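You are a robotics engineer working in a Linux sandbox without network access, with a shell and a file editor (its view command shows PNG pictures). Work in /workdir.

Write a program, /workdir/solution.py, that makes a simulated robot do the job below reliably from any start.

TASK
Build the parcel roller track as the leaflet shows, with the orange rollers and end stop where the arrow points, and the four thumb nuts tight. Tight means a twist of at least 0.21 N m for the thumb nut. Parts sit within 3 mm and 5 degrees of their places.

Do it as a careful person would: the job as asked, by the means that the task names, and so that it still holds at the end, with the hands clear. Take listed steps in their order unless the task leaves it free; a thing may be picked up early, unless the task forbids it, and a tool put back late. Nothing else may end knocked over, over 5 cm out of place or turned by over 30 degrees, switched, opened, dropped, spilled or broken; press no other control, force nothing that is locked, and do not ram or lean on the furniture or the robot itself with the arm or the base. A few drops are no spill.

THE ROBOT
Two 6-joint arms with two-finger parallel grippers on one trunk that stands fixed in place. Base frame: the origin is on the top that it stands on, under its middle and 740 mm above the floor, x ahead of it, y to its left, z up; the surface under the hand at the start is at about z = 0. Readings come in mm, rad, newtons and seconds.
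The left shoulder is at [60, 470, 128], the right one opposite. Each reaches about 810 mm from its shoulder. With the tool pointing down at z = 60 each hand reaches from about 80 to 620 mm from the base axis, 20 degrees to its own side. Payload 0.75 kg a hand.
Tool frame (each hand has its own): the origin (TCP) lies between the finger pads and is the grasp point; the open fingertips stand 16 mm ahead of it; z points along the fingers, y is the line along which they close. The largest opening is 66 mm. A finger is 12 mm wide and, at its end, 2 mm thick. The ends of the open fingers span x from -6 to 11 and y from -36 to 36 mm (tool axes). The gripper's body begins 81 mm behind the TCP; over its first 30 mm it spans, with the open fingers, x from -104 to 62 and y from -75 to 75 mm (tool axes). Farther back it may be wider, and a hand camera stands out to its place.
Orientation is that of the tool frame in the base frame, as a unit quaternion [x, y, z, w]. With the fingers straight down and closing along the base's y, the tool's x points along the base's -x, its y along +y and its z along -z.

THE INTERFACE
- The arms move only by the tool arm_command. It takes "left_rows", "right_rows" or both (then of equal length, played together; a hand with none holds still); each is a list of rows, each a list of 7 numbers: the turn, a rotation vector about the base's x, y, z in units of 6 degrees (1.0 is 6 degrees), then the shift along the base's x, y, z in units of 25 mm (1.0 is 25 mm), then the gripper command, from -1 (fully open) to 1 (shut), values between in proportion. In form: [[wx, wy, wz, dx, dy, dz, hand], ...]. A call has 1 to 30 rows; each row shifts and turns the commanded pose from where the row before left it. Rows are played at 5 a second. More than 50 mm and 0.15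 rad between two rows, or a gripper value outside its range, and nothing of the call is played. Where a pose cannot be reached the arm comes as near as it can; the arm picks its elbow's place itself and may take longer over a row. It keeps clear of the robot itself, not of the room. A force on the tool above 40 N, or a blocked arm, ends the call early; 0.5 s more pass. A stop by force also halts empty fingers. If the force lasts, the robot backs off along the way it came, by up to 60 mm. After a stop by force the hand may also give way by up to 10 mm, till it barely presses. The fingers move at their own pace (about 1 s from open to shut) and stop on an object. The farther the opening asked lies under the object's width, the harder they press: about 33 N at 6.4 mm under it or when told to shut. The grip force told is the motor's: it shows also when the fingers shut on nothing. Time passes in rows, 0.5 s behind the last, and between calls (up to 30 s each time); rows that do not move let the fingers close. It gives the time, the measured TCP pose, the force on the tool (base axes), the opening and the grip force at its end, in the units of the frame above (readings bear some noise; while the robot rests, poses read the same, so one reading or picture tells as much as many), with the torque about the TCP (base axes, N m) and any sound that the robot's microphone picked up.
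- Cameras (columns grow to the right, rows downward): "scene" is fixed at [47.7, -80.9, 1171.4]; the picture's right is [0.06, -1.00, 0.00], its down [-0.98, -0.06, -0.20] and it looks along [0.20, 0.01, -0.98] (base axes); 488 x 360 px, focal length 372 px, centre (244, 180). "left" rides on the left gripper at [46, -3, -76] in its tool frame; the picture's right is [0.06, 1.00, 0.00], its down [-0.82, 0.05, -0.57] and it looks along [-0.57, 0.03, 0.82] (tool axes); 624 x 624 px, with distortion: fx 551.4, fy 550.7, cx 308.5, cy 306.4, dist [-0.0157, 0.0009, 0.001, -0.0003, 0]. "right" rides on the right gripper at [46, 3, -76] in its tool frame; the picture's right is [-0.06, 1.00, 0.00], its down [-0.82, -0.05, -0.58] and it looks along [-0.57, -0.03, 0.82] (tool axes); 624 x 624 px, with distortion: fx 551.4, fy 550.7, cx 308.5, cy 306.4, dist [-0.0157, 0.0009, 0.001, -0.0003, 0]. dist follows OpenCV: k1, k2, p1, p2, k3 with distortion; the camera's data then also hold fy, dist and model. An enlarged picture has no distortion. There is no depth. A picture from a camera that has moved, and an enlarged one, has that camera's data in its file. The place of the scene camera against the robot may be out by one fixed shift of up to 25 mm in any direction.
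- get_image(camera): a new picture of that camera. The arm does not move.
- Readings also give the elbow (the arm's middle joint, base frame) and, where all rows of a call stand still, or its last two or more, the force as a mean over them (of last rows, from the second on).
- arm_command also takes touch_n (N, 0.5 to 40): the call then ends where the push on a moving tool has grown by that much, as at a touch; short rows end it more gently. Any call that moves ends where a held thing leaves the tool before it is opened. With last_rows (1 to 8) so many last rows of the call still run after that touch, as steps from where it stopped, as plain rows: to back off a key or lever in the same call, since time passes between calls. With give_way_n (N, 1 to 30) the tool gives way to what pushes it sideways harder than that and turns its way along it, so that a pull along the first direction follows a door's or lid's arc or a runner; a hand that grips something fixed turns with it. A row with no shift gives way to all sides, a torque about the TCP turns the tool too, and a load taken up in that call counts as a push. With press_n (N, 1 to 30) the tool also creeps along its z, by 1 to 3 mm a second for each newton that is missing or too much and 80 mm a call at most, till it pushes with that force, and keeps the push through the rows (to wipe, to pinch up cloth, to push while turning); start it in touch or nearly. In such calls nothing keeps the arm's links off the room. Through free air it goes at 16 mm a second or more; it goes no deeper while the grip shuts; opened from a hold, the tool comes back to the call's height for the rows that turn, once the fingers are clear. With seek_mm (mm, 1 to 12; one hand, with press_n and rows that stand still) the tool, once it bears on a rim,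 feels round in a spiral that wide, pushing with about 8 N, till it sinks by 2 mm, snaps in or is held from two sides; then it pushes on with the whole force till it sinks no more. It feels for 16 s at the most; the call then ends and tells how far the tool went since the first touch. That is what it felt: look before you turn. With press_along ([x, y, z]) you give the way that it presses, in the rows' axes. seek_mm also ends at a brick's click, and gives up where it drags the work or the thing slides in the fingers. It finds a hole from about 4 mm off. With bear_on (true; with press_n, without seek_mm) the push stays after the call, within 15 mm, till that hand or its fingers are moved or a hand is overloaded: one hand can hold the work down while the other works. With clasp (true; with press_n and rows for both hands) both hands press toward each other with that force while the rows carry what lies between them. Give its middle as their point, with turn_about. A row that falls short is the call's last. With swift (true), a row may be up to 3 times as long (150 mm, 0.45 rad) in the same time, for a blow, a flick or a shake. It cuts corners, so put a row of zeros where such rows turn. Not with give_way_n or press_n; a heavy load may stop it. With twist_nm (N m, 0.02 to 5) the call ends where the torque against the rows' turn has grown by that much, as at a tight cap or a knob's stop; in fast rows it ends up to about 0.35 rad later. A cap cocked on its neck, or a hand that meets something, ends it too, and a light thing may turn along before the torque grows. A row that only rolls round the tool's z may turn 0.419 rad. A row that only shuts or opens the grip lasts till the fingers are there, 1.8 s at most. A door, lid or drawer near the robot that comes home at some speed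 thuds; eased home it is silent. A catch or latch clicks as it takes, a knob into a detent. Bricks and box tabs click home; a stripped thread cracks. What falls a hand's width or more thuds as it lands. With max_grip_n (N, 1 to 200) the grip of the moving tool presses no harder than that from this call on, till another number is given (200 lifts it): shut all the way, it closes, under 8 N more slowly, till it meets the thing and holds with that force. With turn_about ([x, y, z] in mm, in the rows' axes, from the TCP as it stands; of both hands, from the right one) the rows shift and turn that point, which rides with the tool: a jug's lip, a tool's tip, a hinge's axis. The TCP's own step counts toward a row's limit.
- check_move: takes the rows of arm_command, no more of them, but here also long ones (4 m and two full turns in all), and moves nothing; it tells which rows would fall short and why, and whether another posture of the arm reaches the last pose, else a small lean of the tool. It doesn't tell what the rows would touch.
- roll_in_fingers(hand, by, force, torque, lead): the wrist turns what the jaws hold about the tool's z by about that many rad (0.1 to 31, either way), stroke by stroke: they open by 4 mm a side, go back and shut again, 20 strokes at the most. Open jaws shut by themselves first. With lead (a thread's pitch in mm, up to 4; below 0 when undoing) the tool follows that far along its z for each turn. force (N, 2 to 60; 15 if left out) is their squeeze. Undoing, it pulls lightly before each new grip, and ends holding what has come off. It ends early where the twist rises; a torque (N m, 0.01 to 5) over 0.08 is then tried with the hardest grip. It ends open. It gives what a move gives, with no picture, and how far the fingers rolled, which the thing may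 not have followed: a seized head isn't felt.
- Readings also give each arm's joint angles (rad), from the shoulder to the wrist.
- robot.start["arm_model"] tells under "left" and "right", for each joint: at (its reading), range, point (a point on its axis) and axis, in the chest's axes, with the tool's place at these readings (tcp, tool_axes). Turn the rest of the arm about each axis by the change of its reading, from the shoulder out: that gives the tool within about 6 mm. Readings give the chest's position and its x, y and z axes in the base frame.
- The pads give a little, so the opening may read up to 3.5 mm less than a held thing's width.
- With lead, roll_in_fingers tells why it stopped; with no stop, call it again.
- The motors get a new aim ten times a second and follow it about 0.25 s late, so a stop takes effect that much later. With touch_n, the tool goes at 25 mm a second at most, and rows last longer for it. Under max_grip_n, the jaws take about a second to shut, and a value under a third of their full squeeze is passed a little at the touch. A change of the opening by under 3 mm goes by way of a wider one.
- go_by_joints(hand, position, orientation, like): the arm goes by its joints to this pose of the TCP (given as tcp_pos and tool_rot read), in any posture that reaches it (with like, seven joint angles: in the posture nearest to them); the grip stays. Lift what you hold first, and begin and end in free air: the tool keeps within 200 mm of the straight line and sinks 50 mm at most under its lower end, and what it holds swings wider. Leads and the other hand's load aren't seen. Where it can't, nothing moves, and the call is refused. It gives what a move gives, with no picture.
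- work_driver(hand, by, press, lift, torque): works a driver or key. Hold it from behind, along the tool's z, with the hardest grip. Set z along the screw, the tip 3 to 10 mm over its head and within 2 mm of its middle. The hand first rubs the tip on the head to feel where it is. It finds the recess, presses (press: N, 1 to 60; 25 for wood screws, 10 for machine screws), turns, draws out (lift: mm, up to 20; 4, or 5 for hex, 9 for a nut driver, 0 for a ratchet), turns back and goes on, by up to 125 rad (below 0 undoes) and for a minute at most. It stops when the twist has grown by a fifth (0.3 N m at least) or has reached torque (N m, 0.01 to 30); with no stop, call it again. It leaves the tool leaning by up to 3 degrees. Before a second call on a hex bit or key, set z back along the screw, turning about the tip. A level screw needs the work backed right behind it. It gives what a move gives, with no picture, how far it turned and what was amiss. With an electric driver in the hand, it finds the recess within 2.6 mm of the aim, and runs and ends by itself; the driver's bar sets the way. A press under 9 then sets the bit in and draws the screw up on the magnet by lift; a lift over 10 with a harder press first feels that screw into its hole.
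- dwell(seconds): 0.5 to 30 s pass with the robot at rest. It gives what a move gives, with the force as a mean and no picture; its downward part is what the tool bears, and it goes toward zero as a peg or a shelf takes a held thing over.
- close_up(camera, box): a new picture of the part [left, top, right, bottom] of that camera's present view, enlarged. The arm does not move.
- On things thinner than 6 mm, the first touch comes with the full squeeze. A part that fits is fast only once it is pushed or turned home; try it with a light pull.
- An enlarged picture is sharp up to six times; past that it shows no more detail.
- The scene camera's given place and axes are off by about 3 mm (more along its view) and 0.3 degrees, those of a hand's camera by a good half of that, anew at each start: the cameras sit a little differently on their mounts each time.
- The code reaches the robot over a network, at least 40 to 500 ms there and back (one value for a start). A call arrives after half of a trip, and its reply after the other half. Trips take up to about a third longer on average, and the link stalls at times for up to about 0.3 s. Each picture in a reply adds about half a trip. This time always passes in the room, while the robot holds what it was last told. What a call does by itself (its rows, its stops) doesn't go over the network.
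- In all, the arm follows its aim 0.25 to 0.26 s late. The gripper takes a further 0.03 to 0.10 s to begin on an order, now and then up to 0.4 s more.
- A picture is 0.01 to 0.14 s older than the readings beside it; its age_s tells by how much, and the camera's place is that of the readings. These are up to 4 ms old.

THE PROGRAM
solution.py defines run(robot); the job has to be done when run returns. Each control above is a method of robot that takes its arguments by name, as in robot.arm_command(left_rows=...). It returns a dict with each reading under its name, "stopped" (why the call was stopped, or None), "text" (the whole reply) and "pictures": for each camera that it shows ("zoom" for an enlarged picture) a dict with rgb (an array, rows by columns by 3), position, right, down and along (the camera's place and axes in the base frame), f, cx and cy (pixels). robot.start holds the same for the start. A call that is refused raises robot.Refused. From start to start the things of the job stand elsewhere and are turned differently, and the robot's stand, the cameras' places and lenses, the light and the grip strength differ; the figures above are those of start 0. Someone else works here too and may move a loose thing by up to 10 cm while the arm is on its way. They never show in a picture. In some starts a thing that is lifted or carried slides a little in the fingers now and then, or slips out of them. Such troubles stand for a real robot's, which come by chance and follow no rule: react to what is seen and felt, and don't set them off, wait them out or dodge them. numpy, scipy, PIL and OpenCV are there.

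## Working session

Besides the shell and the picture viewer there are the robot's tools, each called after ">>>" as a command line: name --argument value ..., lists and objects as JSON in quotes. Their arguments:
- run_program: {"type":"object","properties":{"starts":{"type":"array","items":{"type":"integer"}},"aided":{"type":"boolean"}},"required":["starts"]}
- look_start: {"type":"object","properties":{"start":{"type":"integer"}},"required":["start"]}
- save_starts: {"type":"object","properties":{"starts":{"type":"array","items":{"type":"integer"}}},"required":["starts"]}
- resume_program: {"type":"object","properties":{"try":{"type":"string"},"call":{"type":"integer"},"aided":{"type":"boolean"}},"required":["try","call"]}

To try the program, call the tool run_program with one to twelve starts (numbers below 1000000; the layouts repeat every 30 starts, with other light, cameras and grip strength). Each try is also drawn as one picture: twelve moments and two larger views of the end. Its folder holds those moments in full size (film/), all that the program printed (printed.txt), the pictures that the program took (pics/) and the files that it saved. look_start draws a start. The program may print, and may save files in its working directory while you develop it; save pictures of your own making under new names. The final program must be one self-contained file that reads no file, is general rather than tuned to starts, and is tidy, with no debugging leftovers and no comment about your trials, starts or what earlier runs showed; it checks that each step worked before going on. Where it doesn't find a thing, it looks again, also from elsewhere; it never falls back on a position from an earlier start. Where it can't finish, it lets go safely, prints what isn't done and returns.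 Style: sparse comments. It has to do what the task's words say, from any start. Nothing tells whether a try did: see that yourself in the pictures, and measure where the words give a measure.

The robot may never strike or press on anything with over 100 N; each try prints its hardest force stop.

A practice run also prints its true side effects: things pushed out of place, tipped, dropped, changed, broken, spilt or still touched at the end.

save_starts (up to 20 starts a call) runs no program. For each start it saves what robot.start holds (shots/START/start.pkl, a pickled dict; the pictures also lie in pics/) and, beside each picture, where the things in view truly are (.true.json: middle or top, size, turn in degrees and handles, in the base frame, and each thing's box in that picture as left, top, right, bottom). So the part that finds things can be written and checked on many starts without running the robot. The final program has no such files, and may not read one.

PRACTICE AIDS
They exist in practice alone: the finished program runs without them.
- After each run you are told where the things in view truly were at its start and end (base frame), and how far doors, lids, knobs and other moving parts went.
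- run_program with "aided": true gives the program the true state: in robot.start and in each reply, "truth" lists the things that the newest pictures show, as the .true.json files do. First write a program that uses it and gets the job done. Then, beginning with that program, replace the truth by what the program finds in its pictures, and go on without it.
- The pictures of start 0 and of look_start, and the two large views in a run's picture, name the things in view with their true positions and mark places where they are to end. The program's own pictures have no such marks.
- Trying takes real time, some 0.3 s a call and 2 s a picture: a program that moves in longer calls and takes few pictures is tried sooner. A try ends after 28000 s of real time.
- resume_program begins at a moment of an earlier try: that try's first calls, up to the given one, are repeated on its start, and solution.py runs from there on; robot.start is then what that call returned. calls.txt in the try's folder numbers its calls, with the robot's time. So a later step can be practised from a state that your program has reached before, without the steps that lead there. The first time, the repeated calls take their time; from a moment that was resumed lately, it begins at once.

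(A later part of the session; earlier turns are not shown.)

```bash
cd /workdir; cat src/f_find.py src/g_plan.py
```

```text
# ---------------------------------------------------------------- finding parts

AREA = (20, 690), (-560, 660)
CELL = 1.5


def mean_share(result):
    return sum(n * s for n, s in result.values()) / (sum(n for n, _ in result.values()) + 30)


def ringed(name, x, y, gap, weight=1.):
    """A patch of a map that counts for a part, with a border that counts against it."""
    return [(name, -x, x, -y, y, weight),
            (name, -x, x, y + gap, y + gap + 5, -.35 * weight), (name, -x, x, -y - gap - 5, -y - gap, -.35 * weight),
            (name, x + gap, x + gap + 5, -y, y, -.15 * weight), (name, -x - gap - 5, -x - gap, -y, y, -.15 * weight)]


def mirrored(name, x0, x1, y0, y1, weight):
    return [(name, x0, x1, y0, y1, weight / 2), (name, -x1, -x0, -y1, -y0, weight / 2)]


# For each kind: the turns to try, in degrees, and the patches (map, x from, x to, y from, y to, weight) that make its score.
TEMPLATES = {
    'bed': (range(0, 360, 4), [('red', -105, 50, -7, 7, .5), ('red', 55, 80, -16, 16, .3), ('red', 80, 104, -4, 4, .2),
                               ('red', -105, 45, 15, 30, -.5), ('red', -105, 45, -30, -15, -.5)]),
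    'rail': (range(0, 180, 2), ringed('blue', 153, 6, 7)),
    'bar': (range(0, 180, 2), ringed('yellow', 153, 5, 6)),
    'stop': (range(0, 180, 5), mirrored('red', 34, 72, -6, 6, .7) + [('black', -26, 26, -9, 9, .3), ('red', -24, 24, -6, 6, -.7)]
             + mirrored('red', 34, 72, 13, 19, -.5)),
    'orange': (range(0, 180, 5), ringed('orange', 44, 7, 10)),
    'steel': (range(0, 180, 5), ringed('shiny', 44, 8, 10) + mirrored('cap', 45, 51, -6, 6, .6)),
    'nut': ([0], ringed('brass', 10, 10, 7)),
    'spacer': ([0], ringed('dark', 6, 6, 7, 1.2)),
}
# A map's material, and two heights at which a part's footprint shows that material from any side.
FOOTPRINTS = {'red': (RED, 10, 10), 'blue': (BLUE, 4, 22), 'yellow': (YELLOW, 4, 15), 'black': (BLACK, 10, 22),
              'orange': (ORANGE, 22, 22), 'brass': (BRASS, 4, 15), 'dark': (BLACK, 4, 10), 'wood': (WOOD, 4, 4)}


class Plan:
    """A picture as maps of materials, seen from above."""

    def __init__(self, view, Tc, area=AREA):
        self.xs, self.ys = (np.arange(lo, hi, CELL) for lo, hi in area)
        self.view, self.Tc, self.layers, self.maps = view, Tc, {}, {}

    def layer(self, z):
        if z not in self.layers:
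            image, covered = self.view.from_above(self.Tc, self.xs, self.ys, z)
            self.layers[z] = traits(image), covered
        return self.layers[z]

    def material(self, m, z):
        seen, covered = self.layer(z)
        return likeness(seen, m, (.07, .07, .06)) * covered

    def map(self, name):
        if name in FOOTPRINTS and name not in self.maps:
            m, low, high = FOOTPRINTS[name]
            self.maps[name] = np.minimum(self.material(m, low), self.material(m, high))
        elif name not in self.maps:
            (red, blue, level), covered = self.layer(22)
            plain = np.exp(-(np.maximum(red, 0) / .16) ** 2 - (np.minimum(blue, 0) / .2) ** 2) * (red > -.3) * covered
            window = np.ones((7, 7), np.uint8)
            high, low = cv2.dilate(level, window), cv2.erode(level, window)
            self.maps['shiny'] = plain * np.clip(((high - low) / (high + .1) - .1) / .2, 0, 1) * (level > .25)
            self.maps['cap'] = np.clip((cv2.morphologyEx(level, cv2.MORPH_CLOSE, window) / (level + .1) - 1), 0, 1) * covered
        return np.float32(self.maps[name])

    def at(self, name, X):
        i, j = (np.clip(((v - axis[0]) / CELL).round().astype(int), 0, len(axis) - 1) for v, axis in zip(X.T, (self.xs, self.ys)))
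        return self.map(name)[i, j]

    def proposals(self, kind, least=.3, most=14):
        """Likely poses on the table, the best first."""
        turns, patches = TEMPLATES[kind]
        seeds = np.argwhere(cv2.blur(self.map('black' if kind == 'stop' else patches[0][0]), (7, 7)) > .3)
        seeds = seeds[seeds.sum(1) % 2 == 0] if len(seeds) > 8000 else seeds
        if not len(seeds):
            return []
        best, angle = np.zeros(len(seeds)), np.zeros(len(seeds))
        for degrees in turns:
            R = turn('z', degrees * DEG)[:2, :2]
            p = seeds @ R
            reach = np.array([max(abs(v) for q in patches for v in q[i:i + 2]) for i in (1, 3)]) / CELL + 3
            origin = np.floor(p.min(0) - reach)
            size = (p.max(0) + reach - origin).astype(int) + 1
            M = np.c_[R[::-1, ::-1], (R @ origin)[::-1]]
            i, j = (p - origin).round().astype(int).T
            sums, score = {}, 0
            for name, *box, weight in patches:
                if name not in sums:
                    sums[name] = cv2.integral(cv2.warpAffine(self.map(name), M, tuple(size[::-1]),
                                                             flags=cv2.WARP_INVERSE_MAP), sdepth=cv2.CV_32F)
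                x0, x1, y0, y1 = np.round(np.array(box) / CELL).astype(int) + [0, 1, 0, 1]
                s = sums[name]
                score += weight * (s[i + x1, j + y1] - s[i + x0, j + y1] - s[i + x1, j + y0] + s[i + x0, j + y0]) / (x1 - x0) / (y1 - y0)
            angle[score > best] = degrees * DEG
            best = np.maximum(best, score)
        X, found = np.c_[self.xs[seeds[:, 0]], self.ys[seeds[:, 1]]], []
        while best.max() > least and len(found) < most:
            k = best.argmax()
            found.append((flat(*X[k], 0, angle[k]), best[k]))
            d = abs((X - X[k]) @ found[-1][0][:2, :2])
            best[(d < [.25 * SHAPES[kind].size + 9, 13]).all(1)] = 0
        return found


def discover(world, view, area=AREA, kinds=COUNT):
    """Looks in a picture for the parts that are missing; gives those that it finds."""
    plan, found = Plan(view, world.camera(view)[0], area), []
    beside = [[x, y, 0] for x in range(-40, 41, 10) for y in (-20, -17, 17, 20)]
    for kind in kinds:
        missing = [p for p in world.of(kind) if p.lost]
        for T, score in plan.proposals(kind) if missing else ():
            racked = kind in ROLLERS and plan.at('wood', apply(T, beside)[:, :2]).mean() > .3
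            T = T @ shift(z=RACK_HEIGHT if racked else 10 * (kind in ROLLERS))
            skin = apply(T, SHAPES[kind].skin)
            inside = [apply(inv(world.where(p)), skin) for p in world.known()]
            if any(((X > p.shape.lo - 3) & (X < p.shape.hi + 3)).all(1).mean() > .1 for X, p in zip(inside, world.known())):
                continue
            if score < .5 or any(k == kind and norm(X - T[:2, 3]) < 10 for k, X in world.ruled_out):
                continue
            part = min(missing, key=lambda p: norm(p.T[:2, 3] - T[:2, 3]))
            if not world.acquire_lying(view, part, T):
                if score < .8 or kind in ROLLERS + ROUND and not racked:
                    continue
                world.lay(part, T)
            part.found = True
            found.append(part)
            missing.remove(part)
            if not missing:
                break
    return found


class Silhouettes:
    """Tells for points in space how many pictures show a beam's colour there, less how many show something bright."""

    def __init__(self, world, views, part):
        self.views, self.half, material = [], part.shape.hi[0], BEAMS[part.kind]
        self.axis = np.array([0, 0, SECTIONS[part.kind][-1][2] / 2])
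        bodies = [(p.shape, world.where(p)) for p in world.known() if p is not part] + [(LEAFLET, T) for T in world.leaflets]
        for view in views:
            Tc, seen = world.camera(view)[0], traits(view.image)
            colour, other = likeness(seen, material, (.07, .07, .06)), np.zeros(view.image.shape[:2], np.uint8)
            u = np.argwhere(colour > .3)[:, ::-1]
            other[u[:, 1], u[:, 0]] = np.isin(cast(Tc[:3, 3], view.rays(u) @ Tc[:3, :3].T, bodies)[1], (material, BRASS, ROBOT))
            votes = colour - 1 + np.maximum(colour, likeness(seen, ROBOT))
            self.views.append((view, inv(Tc), votes * (1 - cv2.dilate(other, np.ones((5, 5))))))

    def votes(self, X, heights=(0,)):
        total = 0
        for view, M, votes in self.views:
            Xc = apply(M, X + np.outer(heights, [0, 0, 1])[:, None])
            u = view.pixels(Xc)
            i = np.clip(u.round(), 0, view.size - 1).astype(int)
            total = total + (votes[i[..., 1], i[..., 0]] * (view.within(u) & (Xc[..., 2] > 20))).min(0)
        return total

    def slide(self, middle, along, step=2., thickness=10.):
        """The shift of a beam along its own line that gets most votes, at its top and bottom alike, and their mean."""
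        n = int(self.half / step)
        x = step * np.arange(-2 * n, 2 * n + 1)
        votes = self.votes(middle + np.outer(x, along), (-thickness / 2, thickness / 2))
        score = np.convolve(votes, np.ones(2 * n + 1), 'valid') / (2 * n + 1)
        k = np.argmax(score - .25 * abs(x[n:-n]) / (2 * self.half))
        return x[n + k], score[k]

    def line(self, near):
        """A pose, right but for its roll, of the beam somewhere round a spot; None if nothing like it shows."""
        spans = np.clip(near[:2, None] + [-350, 350], *np.array(AREA).T[..., None] + [[[-60], [0]], [[0], [0]]])
        X = np.stack(np.meshgrid(*[np.arange(*s, 5.) for s in spans], np.arange(4., 125, 5)), -1).reshape(-1, 3)
        votes = self.votes(X) - X[:, 2] / 500
        X = X[votes > max(.5, .7 * votes.max())]
        pairs = X[np.random.default_rng(0).integers(len(X), size=(400, 2))] if len(X) > 20 else ()
        lines = [(*self.slide((a + b) / 2, unit(b - a), 6), (a + b) / 2, unit(b - a)) for a, b in pairs if norm((b - a)[:2]) > 40]
        if not lines:
            return None
        x, score, middle, along = max(lines, key=lambda line: line[1] - line[2][2] / 500)
        for _ in range(3):
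            t = (X - middle) @ along
            own = X[(abs(t - x) < self.half) & (norm(X - middle - np.outer(t, along)) < 24)]
            if len(own) < 10:
                return None
            middle, along = own.mean(0), np.linalg.eigh(np.cov(own.T))[1][:, 2]
            x, score = self.slide(middle, along)
        T = flat(*middle + x * along, np.arctan2(along[1], along[0])) @ turn('y', -np.arcsin(along[2]))
        return T if score > .25 else None


def fit_beam(world, views, part, T, axis):
    """Fits a beam that lies along the x axis of T, any side up."""
    def place(guess):
        world.put(part, guess, None, np.zeros(6))
        part.T = shift(z=max(0, -world.lowest(part))) @ part.T
        world.blur(part, np.array([4, 3, 3, .15, 4 / part.shape.size, 4 / part.shape.size]), part)

    rolls = turn('x', PI / 4 * np.array([0, 2, 1, -1, -2, 4, 3, -3][:4 if part.kind == 'bar' else 8]))
    if world.acquire(views, part, place, [shift(z=z) @ T @ roll @ pose(-axis) for z in (0, -6, -12) for roll in rolls], .4, 1):
        part.lost = not world.acquire(views, part, place, [shift(z=z) @ part.T for z in (0, -2, 2)], .48, 1)
    return not part.lost


def coverage(world, view, spot):
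    """How much of the table round a spot a picture shows."""
    X, Tc = spot + [[x, y, 0] for x in range(-80, 81, 40) for y in range(-80, 81, 40)], world.camera(view)[0]
    hidden = cast(Tc[:3, 3], X - Tc[:3, 3], world.bodies([]))[2] >= 0
    return (view.within(view.pixels(apply(inv(Tc), X))) & ~hidden).mean()


def find_bed(world, view):
    """Finds the bed again, with all that is built on it, after it has been shifted."""
    bed, parts, T = world.bed, world.known(), world.bed.T
    Tc, yaws, sets = world.camera(view)[0], DEG * np.arange(-30, 31, 2.5), []
    for yaw in yaws:
        bed.T = T @ turn('z', yaw)
        sets.append(view.samples(Tc, world.bodies(parts), [parts.index(p) for p in world.built()], 10))
    _, i, d = view.best_shift(sets, 130 * view.f[0] / Tc[2, 3])
    middle = T[:3, 3] + [0, 0, 25]
    ray = view.rays(view.pixels(apply(inv(Tc), middle))[None] + d)[0] @ Tc[:3, :3].T
    world.lay(bed, flat(*Tc[:3, 3] + ray * (middle[2] - Tc[2, 3]) / ray[2], yaw_of(T) + yaws[i]))
    for _ in range(2):
        result = world.observe(view, world.built())
    return mean_share(result) > .5


def find_leaflets(world, view):
    """The leaflet's foot is the first long line behind the bed. Those of the jobs next door stand in line with it."""
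    racks = [T[1, 3] for shape, T in world.fixtures() if shape is RACK] + [world.bed.T[1, 3] + y for y in (-350, 350)]
    middle = (min(racks) + max(racks)) / 2
    xs = np.arange(apply(world.bed.T, world.bed.shape.skin)[:, 0].max() + 35, AREA[0][1])
    level = cv2.GaussianBlur(view.from_above(world.camera(view)[0], xs, middle + np.arange(-190., 190), 0)[0].mean(2), (0, 0), .6)
    line = np.median(abs(level[2:] - level[:-2]), 1)
    X = np.vstack([apply(p.T, p.shape.skin) for p in world.known()])
    line[xs[1:-1] < X[abs(X[:, 1] - middle) < 190, 0].max()] = 0
    world.leaflets = [shift(xs[np.argmax(line > .5 * line.max())] - 2, middle + y) @ turn('y', .58) for y in (-790, 0, 790)]


# ---------------------------------------------------------------- planning

class Trouble(Exception):
    pass


PICK_GAP, PLACE_GAP, LIFT, HOVER = 12., 6., 65., 22.
# The way of a hand that takes a part: how far back along the fingers, and how far up.
TAKING = np.array([[0, 0], [20, 0], [40, 0], [LIFT, 0], [0, 35]])
DEAR, HOPELESS = 14., 300.

# The tool's pose in a part's frame, the width between the fingers, and how far back they are clear of the part.
Grasp = namedtuple('Grasp', 'index T width depth cost')
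# An arm takes a part, turned by spin, and brings it to the pose end: in a goal, on the table, or for the move after.
Move = namedtuple('Move', 'cost arm grasp end goal after spin part', defaults=[None] * 5)


def entry_height(kind):
    """How high a part is when it first meets the studs or the rails."""
    return 49. if kind in ROLLERS else STUD_TOP


def grasps(kind):
    found, pad = [], DOWN @ shift(0 if kind == 'nut' else -2, 0, -12)
    for across, low, high, tips, offsets in SECTIONS[kind]:
        for face in range(1 if kind in ROLLERS else 4):
            side = shift(z=(low + high) / 2) @ turn('y' if kind in ROUND else 'x', face * PI / 2)
            width, height = high - low if face % 2 and kind in BEAMS else across, across if face % 2 else high - low
            for x in offsets:
                for p in DEG * np.array([0, 10, -10, 20, -20, 30, -30, 40, -40]):
                    if abs(x) > 40 and x * p < 0 or kind == 'rail' and face % 2 and x in NOTCHES:
                        continue
                    z = 0 if face % 2 and kind in ROUND else tips + 4 + 6 * abs(np.sin(p)) - height / 2
                    found.append(Grasp(len(found), side @ shift(x, 0, z) @ turn('y', p) @ pad, width, (height - tips + 8) / np.cos(p),
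                                       (p / DEG / 15) ** 2 + abs(x) / 6))
    return found


def symmetries(kind):
    """Turns that leave a part the same, with their costs."""
    yaws = np.arange(0, 360, {'spacer': 15, 'nut': 30}.get(kind, 180)) * DEG
    rolls = (0, 10, -10, 17, -17, 25, -25) if kind in ROLLERS else (0,)
    return np.array([turn('z', y) @ turn('x', r * DEG) for y in yaws for r in rolls]), np.tile(np.square(rolls) / 150, len(yaws))


class Space:
    """What an arm has to keep clear of."""

    def __init__(self, world, arm, ignore=None, alone=False, rolls=(0,)):
        self.arm, self.other, self.shunned = arm, None, world.shunned
        bodies = [(p.shape, world.where(p)) for p in world.parts if p.found and p is not ignore and p.holder is not arm]
        bodies += world.fixtures() + [(FOOT, pose(a.shoulder * [1, 1, 0])) for a in world.arms.values()]
        bodies += [(LEAFLET, T) for T in world.leaflets]
        boxes = [(T[:3, :3] @ M.T, apply(T, box.mean(0)), abs(M @ (box[1] - box[0])) / 2, r)
                 for shape, T in bodies for box, (M, r) in zip(shape.boxes, shape.rounding)]
        self.R, self.centre, half, self.radius = map(np.float32, zip(*boxes))
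        self.extent, self.core = (abs(self.R) @ half[..., None])[..., 0], half - self.radius[:, None] * np.float32([1, 1, 0])
        if not alone:
            other = world.other(arm)
            centres, radii = other.balls(other.a + np.outer(rolls, np.eye(6)[5]))
            tips = apply(other.tool(), [[0, y, z] for y in (-30, 30) for z in (-5, -50)])
            self.other = np.vstack([*centres, tips]), np.r_[np.tile(radii, len(rolls)), 25, 25, 38, 38]

    def distance(self, X, horizon):
        """From each point to the nearest thing, up to the horizon."""
        P = np.ascontiguousarray(X.reshape(-1, 3).T, np.float32)
        least = np.full(P.shape[1], horizon, np.float32)
        near = (self.centre - self.extent - horizon < P.max(1)) & (self.centre + self.extent + horizon > P.min(1))
        for i in np.flatnonzero(near.all(1)):
            x, y, z = np.maximum(abs(self.R[i].T @ (P - self.centre[i, :, None])) - self.core[i, :, None], 0) ** 2
            least = np.minimum(least, np.sqrt(np.maximum(np.sqrt(x + y) - self.radius[i], 0) ** 2 + z))
        for centre, r in zip(*self.other) if self.other else ():
            least = np.minimum(least, np.sqrt(((P - np.float32(centre)[:, None]) ** 2).sum(0)) - float(r + 10))
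        return least.reshape(X.shape[:-1]).astype(float)

    def clearance(self, A, width, held=None, horizon=30):
        """For a stack of postures: the room round the fingers and what they hold, and round the rest of the arm."""
        T = self.arm.tool(A)
        X = apply(T, FINGER_POINTS + np.multiply.outer(width, SPREAD))
        hand = np.minimum(self.distance(X, horizon), 3 * X[..., 2]).min(-1)
        if held:
            X = apply(T @ held.T, held.shape.skin)
            hand = np.minimum(hand, np.minimum(self.distance(X, horizon), X[..., 2]).min(-1))
        centres, radii = self.arm.balls(A)
        return hand, (np.minimum(self.distance(centres, horizon + radii.max()), centres[..., 2] - 30) - radii).min(-1)

    def strain(self, poses, way):
        """The postures along the way to each tool pose, and a cost for joints near their limits and for earlier trouble there."""
        A = self.arm.solve(np.stack([shift(z=up) @ poses @ shift(z=-back) for back, up in way], 1))
        room = self.arm.room(A).min(1)
        cost = np.where(room > 0, .6 / (abs(room) + .08), np.inf)
        for T in self.shunned:
            cost += 5 * (norm(poses[:, :3, 3] - T[:3, 3]) < 30) * ((poses * T)[:, :3, :3].sum((1, 2)) > 2.8)
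        return A, cost

    def site_costs(self, poses, widths, way, sweep=False):
        """The cost of each tool pose as a place to work at; with sweep, the hand has to turn a third round there."""
        cost = np.full(poses.shape[:-2], np.inf)
        k = poses[..., 2, 2] < (-.99 if sweep else -.6)
        A, cost[k] = self.strain(poses[k], way)
        A, k = A[cost[k] < np.inf], cost < np.inf
        if sweep:
            A = np.concatenate([A] + [A[:, :1] + [0, 0, 0, 0, 0, r] for r in .4 * np.arange(1, 7)], 1)
            cost[k] += np.where(self.arm.room(A[:, -1]) > 0, 0, np.inf)
        if len(A):
            fingers, rest = (c.min(1) for c in self.clearance(A, np.broadcast_to(widths, k.shape)[k][:, None]))
            tight = 4 / (abs(fingers) + .3) + 15 / np.maximum(rest, 1) + .1 * (A[:, 0, 5] + 3.5 * sweep) ** 2
            cost[k] += np.where((fingers > .7) & (rest > 8), tight, np.inf)
        return cost

    def meeting_costs(self, poses):
        """The cost of each tool pose as a place to meet the other hand; the wrist has to stay on its own side."""
        cost = np.full(poses.shape[:-2], np.inf)
        k = (poses[..., 2, 2] < .05) & (self.arm.wrist(poses)[..., 1] * self.arm.side > 90)
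        cost[k] = self.strain(poses[k], TAKING[[0, 3]])[1] + 6 * (1 + poses[k][:, 2, 2]) ** 2
        return cost

    def route(self, goal):
        """Postures that lead the arm to the goal through free air."""
        arm = self.arm

        def room(A):
            return np.minimum(*self.clearance(A, arm.width, arm.held))

        def free(a, b):
            """Near its two ends, the way may be as narrow as they are."""
            A = np.linspace(a, b, int(abs(b - a) @ [25, 25, 18, 8, 10, 8]) + 2)
            X = arm.tool(A)[:, :3, 3]
            margin = np.minimum(narrow + (.15 - np.minimum(narrow, 0) / 120) * norm((X[:, None] - ends) * [1, 1, 0]), 19).min(1)
            return (room(A) >= margin).all() and X[:, 2].min() > min(100, X[0, 2], X[-1, 2]) - 5

        def raised(a, z):
            T = arm.tool(a)
            b = arm.solve(shift(z=max(0, z - T[2, 3])) @ T)
            return np.clip(a + wrap(b - a), arm.limits[0] - .05, arm.limits[1] + .05)

        ends = arm.tool(np.array([arm.a, goal]))[:, :3, 3]
        narrow = np.clip(room(np.array([arm.a, goal])) - 3, [-np.inf, -1], 19)
        if narrow.min() > 17 and free(arm.a, goal):
            return [goal]
        rng = np.random.default_rng(0)
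        for detours in 0, 40:
            for z in 135, 170, 220, 280:
                a, b = raised(arm.a, z), raised(goal, z)
                if not (free(arm.a, a) and free(b, goal)):
                    continue
                if free(a, b):
                    return [a, b, goal]
                for k in range(detours):
                    via = a + (b - a) * rng.uniform(0, 1, 6) + rng.normal(0, .15 + k / 60, 6) * [1, .5, .5, 0, 0, 1]
                    via[3:5] = (a + b)[3] / 2, ((a + b)[[1, 2, 4]].sum() / 2) - via[1] - via[2]
                    if arm.room(via) > 0 and free(a, via) and free(via, b):
                        return [a, via, b, goal]
        raise Trouble('no free way for the %s arm' % arm.name)

    def viewpoints(self, target, distances, margin):
        """Free postures in which the arm's camera looks at the target."""
        leans = [turn('y', p * DEG) @ turn('x', r * DEG) for p, r in ((0, 0), (-18, 0), (18, 0), (-10, 14), (-10, -14), (-32, 0))]
        poses = np.array([flat(*target, az * DEG) @ lean @ DOWN @ shift(.57 * d - 46, 0, 76 - .82 * d)
                          for d in distances for az in range(0, 360, 20) for lean in leans])
        A = self.arm.solve(poses)
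        A = A[(self.arm.room(A) > .1) & (poses[:, 2, 3] > 100 + margin) & (abs(poses[:, 1, 3]) < 620) & (poses[:, 0, 3] > 60)]
        return A[np.minimum(*self.clearance(A, 66, horizon=margin + 1)) >= margin] if len(A) else A


def cheapest(*ways):
    return [min(moves, key=lambda m: m.cost) for moves in zip(*ways)]


class Planner:
    """Plans for one kind of part. Ways are lists with the best move for each arm and grasp."""

    def __init__(self, world, kind, present=None):
        self.world, self.kind, self.arms, self.grasps = world, kind, list(world.arms.values()), grasps(kind)
        if present:
            self.grasps.append(present.grasp._replace(index=len(self.grasps), T=inv(present.part.T), cost=DEAR))
        self.holds = [(arm, g) for arm in self.arms for g in self.grasps]
        self.spins, self.spin_costs = symmetries(kind)
        self.poses = self.spins @ np.array([[g.T] for g in self.grasps])

    def site(self, T, part, gap=PICK_GAP, way=TAKING, sweep=False, lean=np.eye(4)):
        """For each arm and grasp, the least cost of working on a part at T, and the turn of the part that gives it."""
        widths, poses = [[g.width + gap] for g in self.grasps], T @ self.spins @ lean @ self.poses[:, :1]
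        cost = np.vstack([Space(self.world, arm, part, alone=True).site_costs(poses, widths, way, sweep)
                          for arm in self.arms]) + self.spin_costs
        return cost.min(1), self.spins[cost.argmin(1)] @ lean

    def taking(self, site, ways):
        cost = site[0] + [m.cost for m in ways]
        k = cost.argmin()
        return ways[k]._replace(cost=cost[k], spin=site[1][k])

    def direct(self, goal, part=None):
        way = np.outer([0, .3, .6, 1], [0, entry_height(self.kind) + HOVER - goal[2, 3]])
        site = self.site(self.world.where(self.world.bed) @ goal, part, PLACE_GAP, way, self.kind == 'nut')
        return [Move(c + g.cost, arm, g, goal @ s, goal) for (arm, g), c, s in zip(self.holds, *site)]

    def free_spots(self, part):
        """Some poses on the table with room round them, first those that both arms reach."""
        yaws = [0] if self.kind in ROUND else DEG * np.arange(0, 180, 15)
        spots = np.array([flat(x, y, 10 * (self.kind in ROLLERS), yaw)
                          for x in range(110, 520, 15) for y in range(-300, 340, 15) for yaw in yaws])
        X = apply(spots, part.shape.skin[::len(part.shape.skin) // 40 + 1])
        room = Space(self.world, self.arms[0], part, alone=True).distance(X, 40)
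        room = np.min([room, X[..., 0] - 20, norm(X[..., :2]) / 2.5 - 28], (0, 2))
        reach = np.max([norm(spots[:, :2, 3] - arm.shoulder[:2]) for arm in self.arms], 0)
        rank = np.where(room > 12, np.maximum(reach, 545) - 2.5 * room, np.inf)
        for _ in range(16):
            k = rank.argmin()
            if rank[k] < np.inf:
                yield spots[k], room[k]
            rank[norm(X - X[k]).max(1) < 45 + .3 * part.shape.size] = np.inf

    def by_table(self, part, ways):
        """Ways that lay the part down, for it to be taken anew. A spacer may be set on its rim, from where it tips upright."""
        best = [Move(np.inf, arm, g) for arm, g in self.holds]
        leans = [shift(z=10.7) @ turn('y', p * DEG) @ shift(z=-6) for p in (40, -40, 140, -140) if self.kind == 'spacer' and part.askew]
        for spot, room in self.free_spots(part):
            sites = [self.site(spot, part)] + [self.site(spot, part, lean=lean) for lean in leans]
            onward = min(self.taking(sites[0], ways).cost, HOPELESS) + 3 + 60 / room
            for site in sites:
                best = cheapest(best, [Move(c + .3 * g.cost + onward + 20 * (site is not sites[0]), arm, g, spot @ s)
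                                       for (arm, g), c, s in zip(self.holds, *site)])
        return best

    def crowding(self, grasp):
        """What each grasp and spin costs by coming near a hand with this grasp. On a round part, the fingers interlock."""
        balls, radii = HAND_BALLS[:, :3], HAND_BALLS[:, 3]
        gaps = norm(apply(self.poses, balls)[..., None, :] - apply(grasp.T, balls)) - radii - radii[:, None]
        if self.kind in ROUND:
            X = apply(inv(grasp.T) @ self.poses, np.vstack([FINGER_POINTS + (grasp.width + gap) * SPREAD for gap in (0, PICK_GAP)]))
            X[..., 1] = abs(X[..., 1]) - grasp.width / 2
            normals, offsets, _ = FINGERS[1].solids[0]
            gaps[..., len(PALM_BALLS):, len(PALM_BALLS):] = 5 * (X @ normals.T - offsets).max(-1).min(-1)[..., None, None]
        gaps = gaps.min((-2, -1)).ravel()
        return np.where(gaps > 10, 80 / np.maximum(gaps, 1), np.inf)

    def by_hand(self, part, ways):
        """Ways that pass the part to the other hand, which so gets at another of its sides."""
        n, m = self.poses.shape[:2]
        crowding = [self.crowding(g) for g in self.grasps]
        turns, level = PI / 4 * np.arange(8), turn('y', PI / 2 * (self.kind in ROUND))
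        meetings = np.array([flat(x, 0, 170, yaw) @ turn('x', roll) @ level for x in (250, 320) for yaw in turns for roll in turns])
        costs = [Space(self.world, arm, part, alone=True).meeting_costs(meetings[:, None, None] @ self.poses) for arm in self.arms]
        best = []
        for giver, giving, taking, onward in zip(self.arms, costs, costs[::-1], (ways[n:], ways[:n])):
            taking = (taking + [[move.cost] for move in onward]).reshape(len(meetings), -1)
            for g in self.grasps:
                cost = giving[:, g.index, :1] + taking + crowding[g.index]
                k, i, s = np.unravel_index(cost.argmin(), (len(meetings), n, m))
                best.append(Move(cost.min() + .3 * g.cost + 20, giver, g, meetings[k], None, onward[i]._replace(spin=self.spins[s])))
        return best

    def detours(self, part, direct):
        by_table = ways = self.by_table(part, direct)
        for _ in range(2 if self.kind in BEAMS else self.kind == 'nut' and part.askew):
            ways = cheapest(by_table, self.by_hand(part, cheapest(direct, ways)))
        return ways

    def next_move(self, goals):
        """Shares the loose parts out among the goals, and gives the hardest of those moves. Those lying askew go first."""
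        parts = [p for p in self.world.of(self.kind) if p.goal is None and not p.lost]
        parts = [p for p in parts if p.askew] or parts
        sites = [self.site(self.world.where(p), p) for p in parts]
        ways = [self.direct(goal, parts[0] if parts[0].askew else None) for goal in goals]
        cost = np.minimum([[self.taking(site, w).cost for w in ways] for site in sites], 100)
        for i, j in sorted(zip(*linear_sum_assignment(cost)), key=lambda ij: (cost[ij] > DEAR, -cost[ij])):
            move = self.taking(sites[i], cheapest(ways[j], self.detours(parts[i], ways[j])) if cost[i, j] > DEAR else ways[j])
            if move.cost < HOPELESS:
                return move._replace(part=parts[i])
        raise Trouble('no arm can bring a %s to its place' % NAMES[self.kind])

    def instead(self, move, goals):
        """For a part held as at present, a move that leads to a fresh grasp. With no goals, it only lays the part down."""
        ways = cheapest([Move(np.inf, arm, g) for arm, g in self.holds], *[self.direct(goal) for goal in goals])
        ways = self.detours(move.part, ways) if goals else self.by_table(move.part, ways)
        other = ways[(self.arms.index(move.arm) + 1) * len(self.grasps) - 1]
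        return other._replace(part=move.part) if other.cost < np.inf else None
```

```bash
cd /workdir; cat src/h_rig.py; sed -n 1,300p src/i_job.py
```

```text
# ---------------------------------------------------------------- moving and looking

def pace(amount):
    """Shares of a way that takes this many rows at full speed, with a gentle start and end."""
    n = 1
    while np.minimum(np.minimum(np.arange(n) + 1, n - np.arange(n)) / 2.5, 1).sum() < amount:
        n += 1
    speed = np.minimum(np.minimum(np.arange(n) + 1, n - np.arange(n)), 2.5)
    return speed.cumsum() / speed.sum()


def rows_needed(poses, speed):
    steps = np.array([log6(inv(a) @ b) for a, b in zip(poses, poses[1:])])
    return len(steps) * max(norm(steps[:, :3]).max() / speed, norm(steps[:, 3:]).max() / .115)


class Rig:
    def __init__(self, robot):
        self.robot, self.world = robot, World(robot.start)
        self.arms = list(self.world.arms.values())
        self.lenses = {name: View(name, picture) for name, picture in robot.start['pictures'].items()}

    def call(self, control, **arguments):
        try:
            return getattr(self.robot, control)(**arguments)
        except self.robot.Refused as refusal:
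            raise Trouble('%s was refused: %s' % (control, refusal))

    def send(self, arm, rows, **options):
        for i in range(0, len(rows), 30):
            part = [[*map(float, row), arm.squeeze] for row in rows[i:i + 30]]
            try:
                reply = self.call('arm_command', **{arm.name + '_rows': part}, **options)
            except Trouble:
                arm.drive.resume()
                raise
            for each in self.arms:
                each.read(reply)
            if reply['stopped'] or 'press_n' in options:
                arm.drive.resume()
            if reply['stopped'] and options:
                break
            if reply['stopped']:
                raise Trouble('the %s arm %s' % (arm.name, reply['stopped']))
        return reply

    def play(self, arm, path, touching=False):
        """Leads the arm through postures, allowing for its joints' friction and sag."""
        drive, start = arm.drive, arm.a
        rows, sliding = [], np.zeros(6)
        for last, a in zip([start, *path], path):
            sliding = np.clip(sliding + (a - last) / .001, -1, 1)
            T = drive.aim(a, sliding)
            rows.append(np.r_[log6(T @ inv(drive.command))[3:] / (6 * DEG), (T - drive.command)[:3, 3] / 25])
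            drive.command = T
        self.send(arm, rows)
        error = log6(inv(arm.tool(path[-1])) @ arm.tool())
        if norm(error[:3]) > 25 or norm(error[3:]) > .12:
            drive.resume()
            raise Trouble('the %s arm fell short' % arm.name)
        if not touching:
            drive.learn(start, path[-1], sliding)

    def swing(self, arm, goal):
        t = pace(rows_needed(arm.frames(np.linspace(arm.a, goal, 16))[-1], 38))
        self.play(arm, arm.a + t[:, None] * (goal - arm.a))

    def travel(self, arm, goal):
        try:
            route = Space(self.world, arm).route(goal)
        except Trouble:
            if self.world.other(arm).held:
                raise
            self.make_way(self.world.other(arm))
            route = Space(self.world, arm).route(goal)
        for a in route:
            if abs(a - arm.a).max() > .02:
                self.swing(arm, a)

    def make_way(self, arm):
        for a in Space(self.world, arm).route(arm.aside(.15, 250, 240)):
            self.swing(arm, a)

    def glide(self, arm, T, speed=12., touching=False):
        """Takes the tool straight to the true pose T."""
        now = arm.tool()
        self.trace(arm, between(now, T, pace(rows_needed([now, T], speed))), touching)

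    def stir(self, arm, T, radius):
        """Takes the tool slowly to T, in spirals round its way."""
        t = np.linspace(0, 1, 61)[1:]
        aside = radius * np.sin(2 * PI * t)[:, None] * np.c_[np.cos(42 * t), np.sin(42 * t)]
        self.trace(arm, np.array([shift(*d) for d in aside]) @ between(arm.tool(), T, t), True)

    def trace(self, arm, poses, touching):
        path = arm.a + wrap(arm.solve(poses) - arm.a)
        if arm.room(path).min() < min(-.05, arm.room(arm.a)):
            raise Trouble('the %s arm cannot reach' % arm.name)
        self.play(arm, path, touching)

    def miss(self, arm, T, points):
        """How far points of the tool are from where T has them; height counts for less."""
        return norm((apply(arm.tool(), points) - apply(T, points)) * [1, 1, .35]).max()

    def settle(self, arm, T, points, tolerance, tries=8):
        for _ in range(tries):
            self.glide(arm, T)
            if self.miss(arm, T, points) < tolerance:
                break

    def roll(self, arm, by, step=.4, **options):
        """Turns the hand about its own axis; tells whether a rising twist stopped it."""
        n, drive = int(abs(by) / step) + 1, arm.drive
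        drive.command = drive.command @ turn('z', by)
        reply = self.send(arm, [np.r_[drive.command[:3, 2] * by / n / (6 * DEG), 0, 0, 0]] * n, **options)
        return 'torque' in (reply['stopped'] or '')

    def rise(self, arm, height, back=0., speed=15., touching=False):
        """Takes the tool up, and back along the fingers, as well as the joints allow."""
        now = arm.tool()
        T = arm.within_reach(shift(z=height) @ now @ shift(z=-back))
        path = arm.a + wrap(arm.solve(between(now, T, pace(rows_needed([now, T], speed)))) - arm.a)
        self.play(arm, np.clip(path, np.minimum(arm.limits[0] - .04, arm.a), np.maximum(arm.limits[1] + .04, arm.a)), touching)

    def grip(self, arm, width):
        arm.squeeze = float(np.clip(1 - width / 33, -1, 1))
        self.send(arm, np.zeros((1, 6)))

    def picture(self, camera, box=None):
        if box is None:
            return self.call('get_image', camera=camera)['pictures'][camera]
        return self.call('close_up', camera=camera, box=[int(v) for v in box])['pictures']['zoom']

    def shoot(self, camera, box=None):
        return View(camera, self.picture(camera, box))

    def eye(self, arm, a=None):
        return arm.tool(a) @ arm.mount @ exp6(arm.x[MOUNT])

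    def frame_round(self, arm, X):
        """The box of the arm's camera that holds these points, or None if that is about all of it."""
        lens = self.lenses[arm.name]
        u = lens.pixels(apply(inv(self.eye(arm)), X))
        side = max(np.ptp(u, axis=0).max(), lens.size[0] / 4)
        corner = np.clip((u.min(0) + u.max(0) - side) / 2, 0, lens.size - side)
        return np.r_[corner, corner + side] if side < .8 * lens.size.min() else None

    def overview(self):
        """The scene camera's view of the table, enlarged piece by piece."""
        lens = self.lenses['scene']
        u = np.clip(lens.pixels(apply(inv(lens.given), [[x, y, 0] for x in (50, 650) for y in (-500, 620)])), 0, lens.size)
        size = -(-lens.size // 3)
        lo, hi = u.min(0), u.max(0)
        xs, ys = (np.linspace(lo[i], hi[i] - size[i], int((hi[i] - lo[i]) / (size[i] - 3)) + 1).astype(int) for i in (0, 1))
        tiles = [self.picture('scene', (x, y, x + size[0], y + size[1])) for x in xs for y in ys]
        return self.world.accept(stitch(self.picture('scene'), tiles))

    def look(self, arm):
        return self.world.accept(self.shoot(arm.name))

    def look_together(self, arm, points):
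        """Pictures from the other arm's camera and from the arm's own."""
        watcher, before = self.world.other(arm), arm.a
        second, own = self.shoot(watcher.name, self.frame_round(watcher, points)), self.look(arm)
        arm.a = (before + arm.a) / 2
        self.world.accept(second)
        arm.a = own.postures[arm.name]
        return second, own

    def post_watcher(self, arm, part):
        """Brings the other arm's camera to where it sees the held part across the holding arm's line of sight."""
        world, watcher = self.world, self.world.other(arm)
        X = apply(world.where(part), part.shape.skin[::len(part.shape.skin) // 25 + 1])
        target, space = X.mean(0), Space(world, watcher, rolls=np.arange(12 if part.kind == 'nut' else 1) / 2)
        A = space.viewpoints(target, (320, 420, 520) if part.shape.size > 100 else (280, 360, 460), 45)
        if min(space.clearance(watcher.a, watcher.width)) > 25 and unit(target - self.eye(watcher)[:3, 3]) @ self.eye(watcher)[:3, 2] > .96:
            A = np.vstack([A, watcher.a])
        if not len(A):
            return
        eyes = self.eye(watcher, A)[:, :3, 3]
        cost = 3 * (unit(target - eyes) @ unit(target - self.eye(arm)[:3, 3])) ** 2 + norm(target - eyes) / 300
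        cost += .25 * abs(A - watcher.a).max(1) + .6 * (A != watcher.a).any(1)
        bodies = [(part.shape, world.where(part))] + arm.bodies()
        best = np.argsort(cost)[:60]
        hidden = np.array([(cast(eyes[k], unit(X - eyes[k]), bodies)[2] > 0).mean() for k in best])
        for k in best[np.argsort(cost[best] + 4 * hidden)][:4]:
            try:
                route = space.route(A[k])
            except Trouble:
                continue
            for a in route:
                if abs(a - watcher.a).max() > .02:
                    self.swing(watcher, a)
            return


# ---------------------------------------------------------------- the job

# Small shifts to try when a part has caught on a stud.
DITHER = np.array([[0, 0], [0, 0], [1, 0], [-.5, .9], [-.5, -.9], [.5, .9], [.5, -.9]])


class Job(Rig):
    def __init__(self, robot):
        super().__init__(robot)
        self.move, self.site, self.failures, self.bed_astray = None, None, 0, False

    # ------------------------------------------------------------ finding

    def park(self):
        for arm in self.arms:
            if self.world.bed.found:
                self.travel(arm, arm.aside(PI / 2, 230, 270))
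            else:
                self.swing(arm, arm.aside(PI / 2, 230, 270))

    def review(self, view, part):
        """Fits the parts to a picture; tells whether it shows this loose part at or near its pose."""
        world = self.world
        n, share = world.observe(view).get(part, (0, 0))
        if part.holder is None and (part.kind in ROUND if part.askew else share < .5):
            if world.acquire_lying(view, part, part.T, max(.55, share + .05) if part.askew else max(.66, share + .25)):
                return True
        return share > .35 and n >= 15

    def survey(self):
        """Finds the parts, and learns from them where the arms and cameras truly are."""
        world = self.world
        self.park()
        for _ in range(3):
            overview = self.overview()
            discover(world, overview)
            if world.bed.found:
                break
        else:
            raise Trouble('the track bed is not to be seen')
        find_leaflets(world, overview)
        views = []
        for arm in self.arms:
            own = np.array([p.T[:3, 3] for p in world.known() if (p.T - world.bed.T)[1, 3] * arm.side > 0] or [world.bed.T[:3, 3]])
            middle = world.bed.T[:3, 3] * [1, 1, 0]
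            targets = [middle, middle, middle + [0, 70 * arm.side, 0], own.mean(0), own[(own[:, 1] * arm.side).argmax()] - [0, 60 * arm.side, 0],
                       middle + [120, 100 * arm.side, 0], middle]
            count = 0
            for target in targets * 2:
                view = self.calibrate(arm, target, count)
                views += [view] * bool(view)
                count += bool(view)
                if count == len(targets):
                    break
            else:
                raise Trouble('the %s camera does not show the parts' % arm.name)
            self.make_way(arm)
        world.refit(views + [overview])
        discover(world, overview)
        find_leaflets(world, overview)

    def calibrate(self, arm, target, count):
        """Looks at the target from where that tells most about the arm."""
        world, space = self.world, Space(self.world, arm)
        A = space.viewpoints(target, (420,) if count == 0 else (280, 350), 70 if count < 2 else 40)
        A = A[np.random.default_rng(len(A)).permutation(len(A))[:120]]
        if not len(A):
            return None
        gains = []
        for a in A:
            T, G = world.frame(arm, {arm.name: a})
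            D = inv(adjoint(T)) @ (G - world.frame(world.bed)[1]) / doubt(.5, .5, .002, .002)[:, None]
            gains.append(np.linalg.slogdet(np.eye(6) + D @ world.P @ D.T)[1] * (count > 0) - .3 * abs(a - arm.a).max()
                         - 8 * (1 + T[2, 2]) * (count == 0))
        try:
            self.travel(arm, A[np.argmax(gains)])
        except Trouble:
            return None
        view, saved = self.look(arm), world.save()
        if count == 0:
            world.aim(view)
        if mean_share(world.observe(view, limit=12 if count < 3 else 6)) < .5:
            world.restore(saved)
            return None
        return view

    def aim_at(self, target, distances, arm, earlier=()):
        """Brings a hand's camera to look at a spot from a new side: steeply down, or unlike the earlier views."""
        self.grip(arm, 66)
        A = Space(self.world, arm, alone=True).viewpoints(target, distances, 30)
        A = A[(abs(A - arm.a).max(1) > .3) & (self.eye(arm, A)[:, 2, 2] < -.72)] if len(A) else A
        if len(A):
            avoid = np.array([view.given[:3, 2] for view in earlier] or [[0, 0, 1]])
            goal = A[np.argmin(4 * (self.eye(arm, A)[:, :3, 2] @ avoid.T).max(1) + .4 * abs(A - arm.a).max(1))]
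            self.clear_for(arm, goal[None])
            self.travel(arm, goal)

    def look_at(self, target, distances, earlier=()):
        arm = min(self.arms, key=lambda a: norm(a.shoulder[:2] - target[:2]))
        self.aim_at(target, distances, arm, earlier)
        return self.look(arm)

    def verify(self, part):
        """Looks at a loose part from near by, and gives it up if it is not there."""
        self.world.blur(part, doubt(1.5, 0, 0, 1 / part.shape.size))
        if not any(self.review(self.look_at(self.world.where(part)[:3, 3], d), part) for d in ((280, 340), (240, 400))):
            self.world.lose(part)
            part.found = False

    def find_on_bed(self, part):
        """Looks whether a part that has left the fingers lies in one of its places, or hangs over it on the studs."""
        world, last = self.world, self.world.where(part)
        for goal in self.open_goals(part.kind):
            T = world.where(world.bed) @ goal
            if part.lost and norm((T - last)[:2, 3]) < 60:
                view = self.look_at(T[:3, 3], (280, 340))
                world.jostle()
                world.observe(view)
                tilts = [shift(z=STUD_STEP - goal[2, 3] - STUD_X * abs(p)) @ turn('y', p) for p in (0, .025, -.025, .05, -.05)]
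                nudges = [np.eye(4)] + tilts[:{'rail': 5, 'bar': 5, 'stop': 1, 'spacer': 1}.get(part.kind, 0)]
                if world.acquire([view], part, lambda D: world.put(part, T @ D, world.bed, doubt(1, 1.5, .01, .01)), nudges, .66):
                    part.seat = goal
                    part.goal = goal if part.off_seat() < 2.8 else None

    def locate(self, part):
        """Looks for a fallen beam from several sides, since it may lie any way up, and on other things."""
        world = self.world
        self.park()
        views, last = [self.overview()], world.where(part)[:3, 3] * [1, 1, 0]
        for count in range(8):
            world.observe(views[-1])
            silhouettes = Silhouettes(world, views[-4:], part)
            T = silhouettes.line(last)
            if count > 2 and T is not None and fit_beam(world, views[-3:], part, T, silhouettes.axis):
                part.found = True
                return
            views.append(self.look_at(last if T is None else T[:3, 3] * [1, 1, count > 0], (330, 400), views[-3:]))

    def search(self, kind):
        """Looks for missing parts of a kind: where they were last, then from above, then all over the table."""
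        world = self.world

        def missing():
            return [p for p in world.of(kind) if p.lost]

        def scan(x, y, distances=(330, 400)):
            view = self.look_at(np.array([x, y, 0.]), distances)
            world.observe(view)
            area = np.clip([[x - 220, x + 220], [y - 220, y + 220]], *np.array(AREA).T[..., None])
            for part in discover(world, view, area, [kind]):
                self.verify(part)

        for part in missing():
            if part.found and kind != 'nut':
                self.find_on_bed(part)
            if part.lost and part.askew and kind in BEAMS:
                self.locate(part)
            for distances in ((330, 380), (420, 480)) * part.found:
                if part.lost:
                    scan(*world.where(part)[:2, 3], distances)
        if missing():
            self.park()
            view = self.overview()
            world.observe(view)
            for part in discover(world, view, kinds=[kind]):
                self.verify(part)
            spots = np.array([[x, y, 0.] for y in (0, -170, 170, -340, 340, 500, -480) for x in (140, 320, 500)])
            racks = [T[:3, 3] for shape, T in world.fixtures() if shape is RACK and kind in ROLLERS]
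            for x, y, _ in racks[::2] + sorted(spots, key=lambda X: coverage(world, view, X)):
                if missing():
                    scan(x, y)
        for part in missing():
            part.upset()
        if missing():
            world.ruled_out = []
            raise Trouble('a %s is not to be found' % NAMES[kind])

    def relocate(self):
        self.park()
        if not find_bed(self.world, self.overview()):
            raise Trouble('the track bed is not to be seen')
        self.bed_astray = False

    # ------------------------------------------------------------ carrying

    def clear_for(self, arm, A, reach=80):
        """Moves the other arm away if it is near any of these postures, or within reach of the fingers."""
        centres, radii = arm.balls(A)
        centres = np.concatenate([centres, apply(arm.tool(A), [[0, 0, -30]])], 1)
        there, sizes = Space(self.world, arm).other
        gap = (norm(centres[:, :, None] - there) - np.r_[radii, max(reach, 80)][:, None] - sizes).min()
        if gap < 45 and not self.world.other(arm).held:
            self.make_way(self.world.other(arm))

    def grip_pose(self, move):
        return self.world.where(move.part) @ move.spin @ move.grasp.T

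    def sight(self, move):
        """Looks at the part from the hand that is to take it; gives the pose to grip it in."""
        world, arm, part = self.world, move.arm, move.part
        planned, view = self.grip_pose(move), self.look(arm)
        if part.holder in self.arms:
            self.follow([view], part)
            return self.grip_pose(move)
        world.blur(part, doubt(1, 0, 0, .5 / part.shape.size))
        if not self.review(view, part):
            world.lose(part)
            raise Trouble('the %s is not where it was' % NAMES[part.kind])
        if part.kind == 'nut' and abs(part.T[2, 2]) > .9:
            world.turn_faces(view, part)
        if part.shape.size > 100:
            silhouettes, T = Silhouettes(world, [view, world.accept(self.shoot('scene'))], part), world.where(part)
            thickness = abs(T[2, 1:3]) @ (part.shape.hi - part.shape.lo)[1:] - 4
            slide, _ = silhouettes.slide(apply(T, silhouettes.axis), T[:3, 0], 2., thickness)
            if abs(slide) > 8:
                part.T = part.T @ shift(slide)
                world.blur(part, np.array([4, 1, 0, 0, 0, .005]), part)
        T = self.grip_pose(move)
        cost = Space(world, arm, part, alone=True).site_costs(T[None], move.grasp.width + PICK_GAP - 2, TAKING[:3])
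        if norm((T - planned)[:3, 3]) > 25 or norm(log6(inv(planned) @ T)[3:]) > .6 or np.isinf(cost[0]):
            raise Trouble('the %s has to be taken another way' % NAMES[part.kind])
        return T

    def take(self, move):
        """Closes the fingers on a part that lies somewhere, or is in the other hand."""
        world, arm, part, grasp = self.world, move.arm, move.part, move.grasp
        T = self.site = self.grip_pose(move)
        start = arm.solve(T @ shift(z=-LIFT))
        self.clear_for(arm, start[None], part.shape.size)
        arm.squeeze = -1.
        self.travel(arm, start)
        self.glide(arm, T @ shift(z=8 - LIFT))
        T = self.sight(move)
        self.grip(arm, grasp.width + PICK_GAP)
        points, over = np.array([[-30., 0, 16], [30, 0, 16]]), shift(z=-grasp.depth)
        self.glide(arm, T @ over)
        T = self.sight(move)
        if self.miss(arm, T @ over, points) > 2:
            self.settle(arm, T @ over, points, 2, 4)
        self.glide(arm, T @ shift(z=-6), 6)
        self.settle(arm, T, points, .8, 4)
        self.grip(arm, 0)
        if not grasp.width - 4.5 < arm.width < grasp.width + 2:
            part.lost = part.holder not in self.arms
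            raise Trouble('the fingers missed the %s' % NAMES[part.kind])
        world.put(part, world.where(part) @ move.spin, arm, doubt(1, 1, .006, .006))
        arm.held, world.other(arm).held = part, None
        self.move, self.site, self.failures = move, None, 0

    def pick(self, move):
        arm, part = move.arm, move.part
        may_stick = part.askew or part.holder is self.world.bed
        self.take(move)
        if may_stick:
            self.withdraw(arm)
        else:
            self.rise(arm, LIFT)
        if not arm.held:
            raise Trouble('the %s sticks' % NAMES[part.kind])
        self.follow([self.look(arm)], part)

    def hand_over(self, move):
        giver, part = move.arm, move.part
        self.site = move.end @ move.grasp.T
        meeting = giver.solve(self.site)
        self.clear_for(giver, meeting[None], part.shape.size)
        self.travel(giver, meeting)
        self.follow([self.look(giver)], part)
        self.take(move.after._replace(part=part))
        self.grip(giver, move.grasp.width + PICK_GAP)
        self.rise(giver, 0, LIFT)
        self.grip(giver, 66)
        self.follow([self.look(giver), self.look(move.after.arm)], part)
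        self.make_way(giver)

    def withdraw(self, arm):
        """Lifts a hand straight up, clear of the studs. It lets go of a part that sticks."""
        start, step = arm.tool(), 7 if arm.held else 14
        for z in np.arange(start[2, 3], 124, step) + step:
            T = arm.tool()
            self.rise(arm, np.clip(z - T[2, 3], 0, 25), speed=7, touching=True)
            if arm.held and arm.pull > 16:
                self.glide(arm, T, 7, touching=True)
                self.abandon(arm)

    def abandon(self, arm):
        """Opens the fingers; where the part then lies has to be found out."""
        part = arm.held
        self.release(arm, None, self.world.where(part))
        self.world.lay(part, part.T * [[1], [1], [0], [1]])
        part.lost = True
        part.upset()

    def follow(self, views, part):
        """Fits pictures of a held part, which may have slid in the fingers."""
        world, built = self.world, []
        for view in views:
            result = world.observe(view, [p for p in world.known() if p is not part])
```

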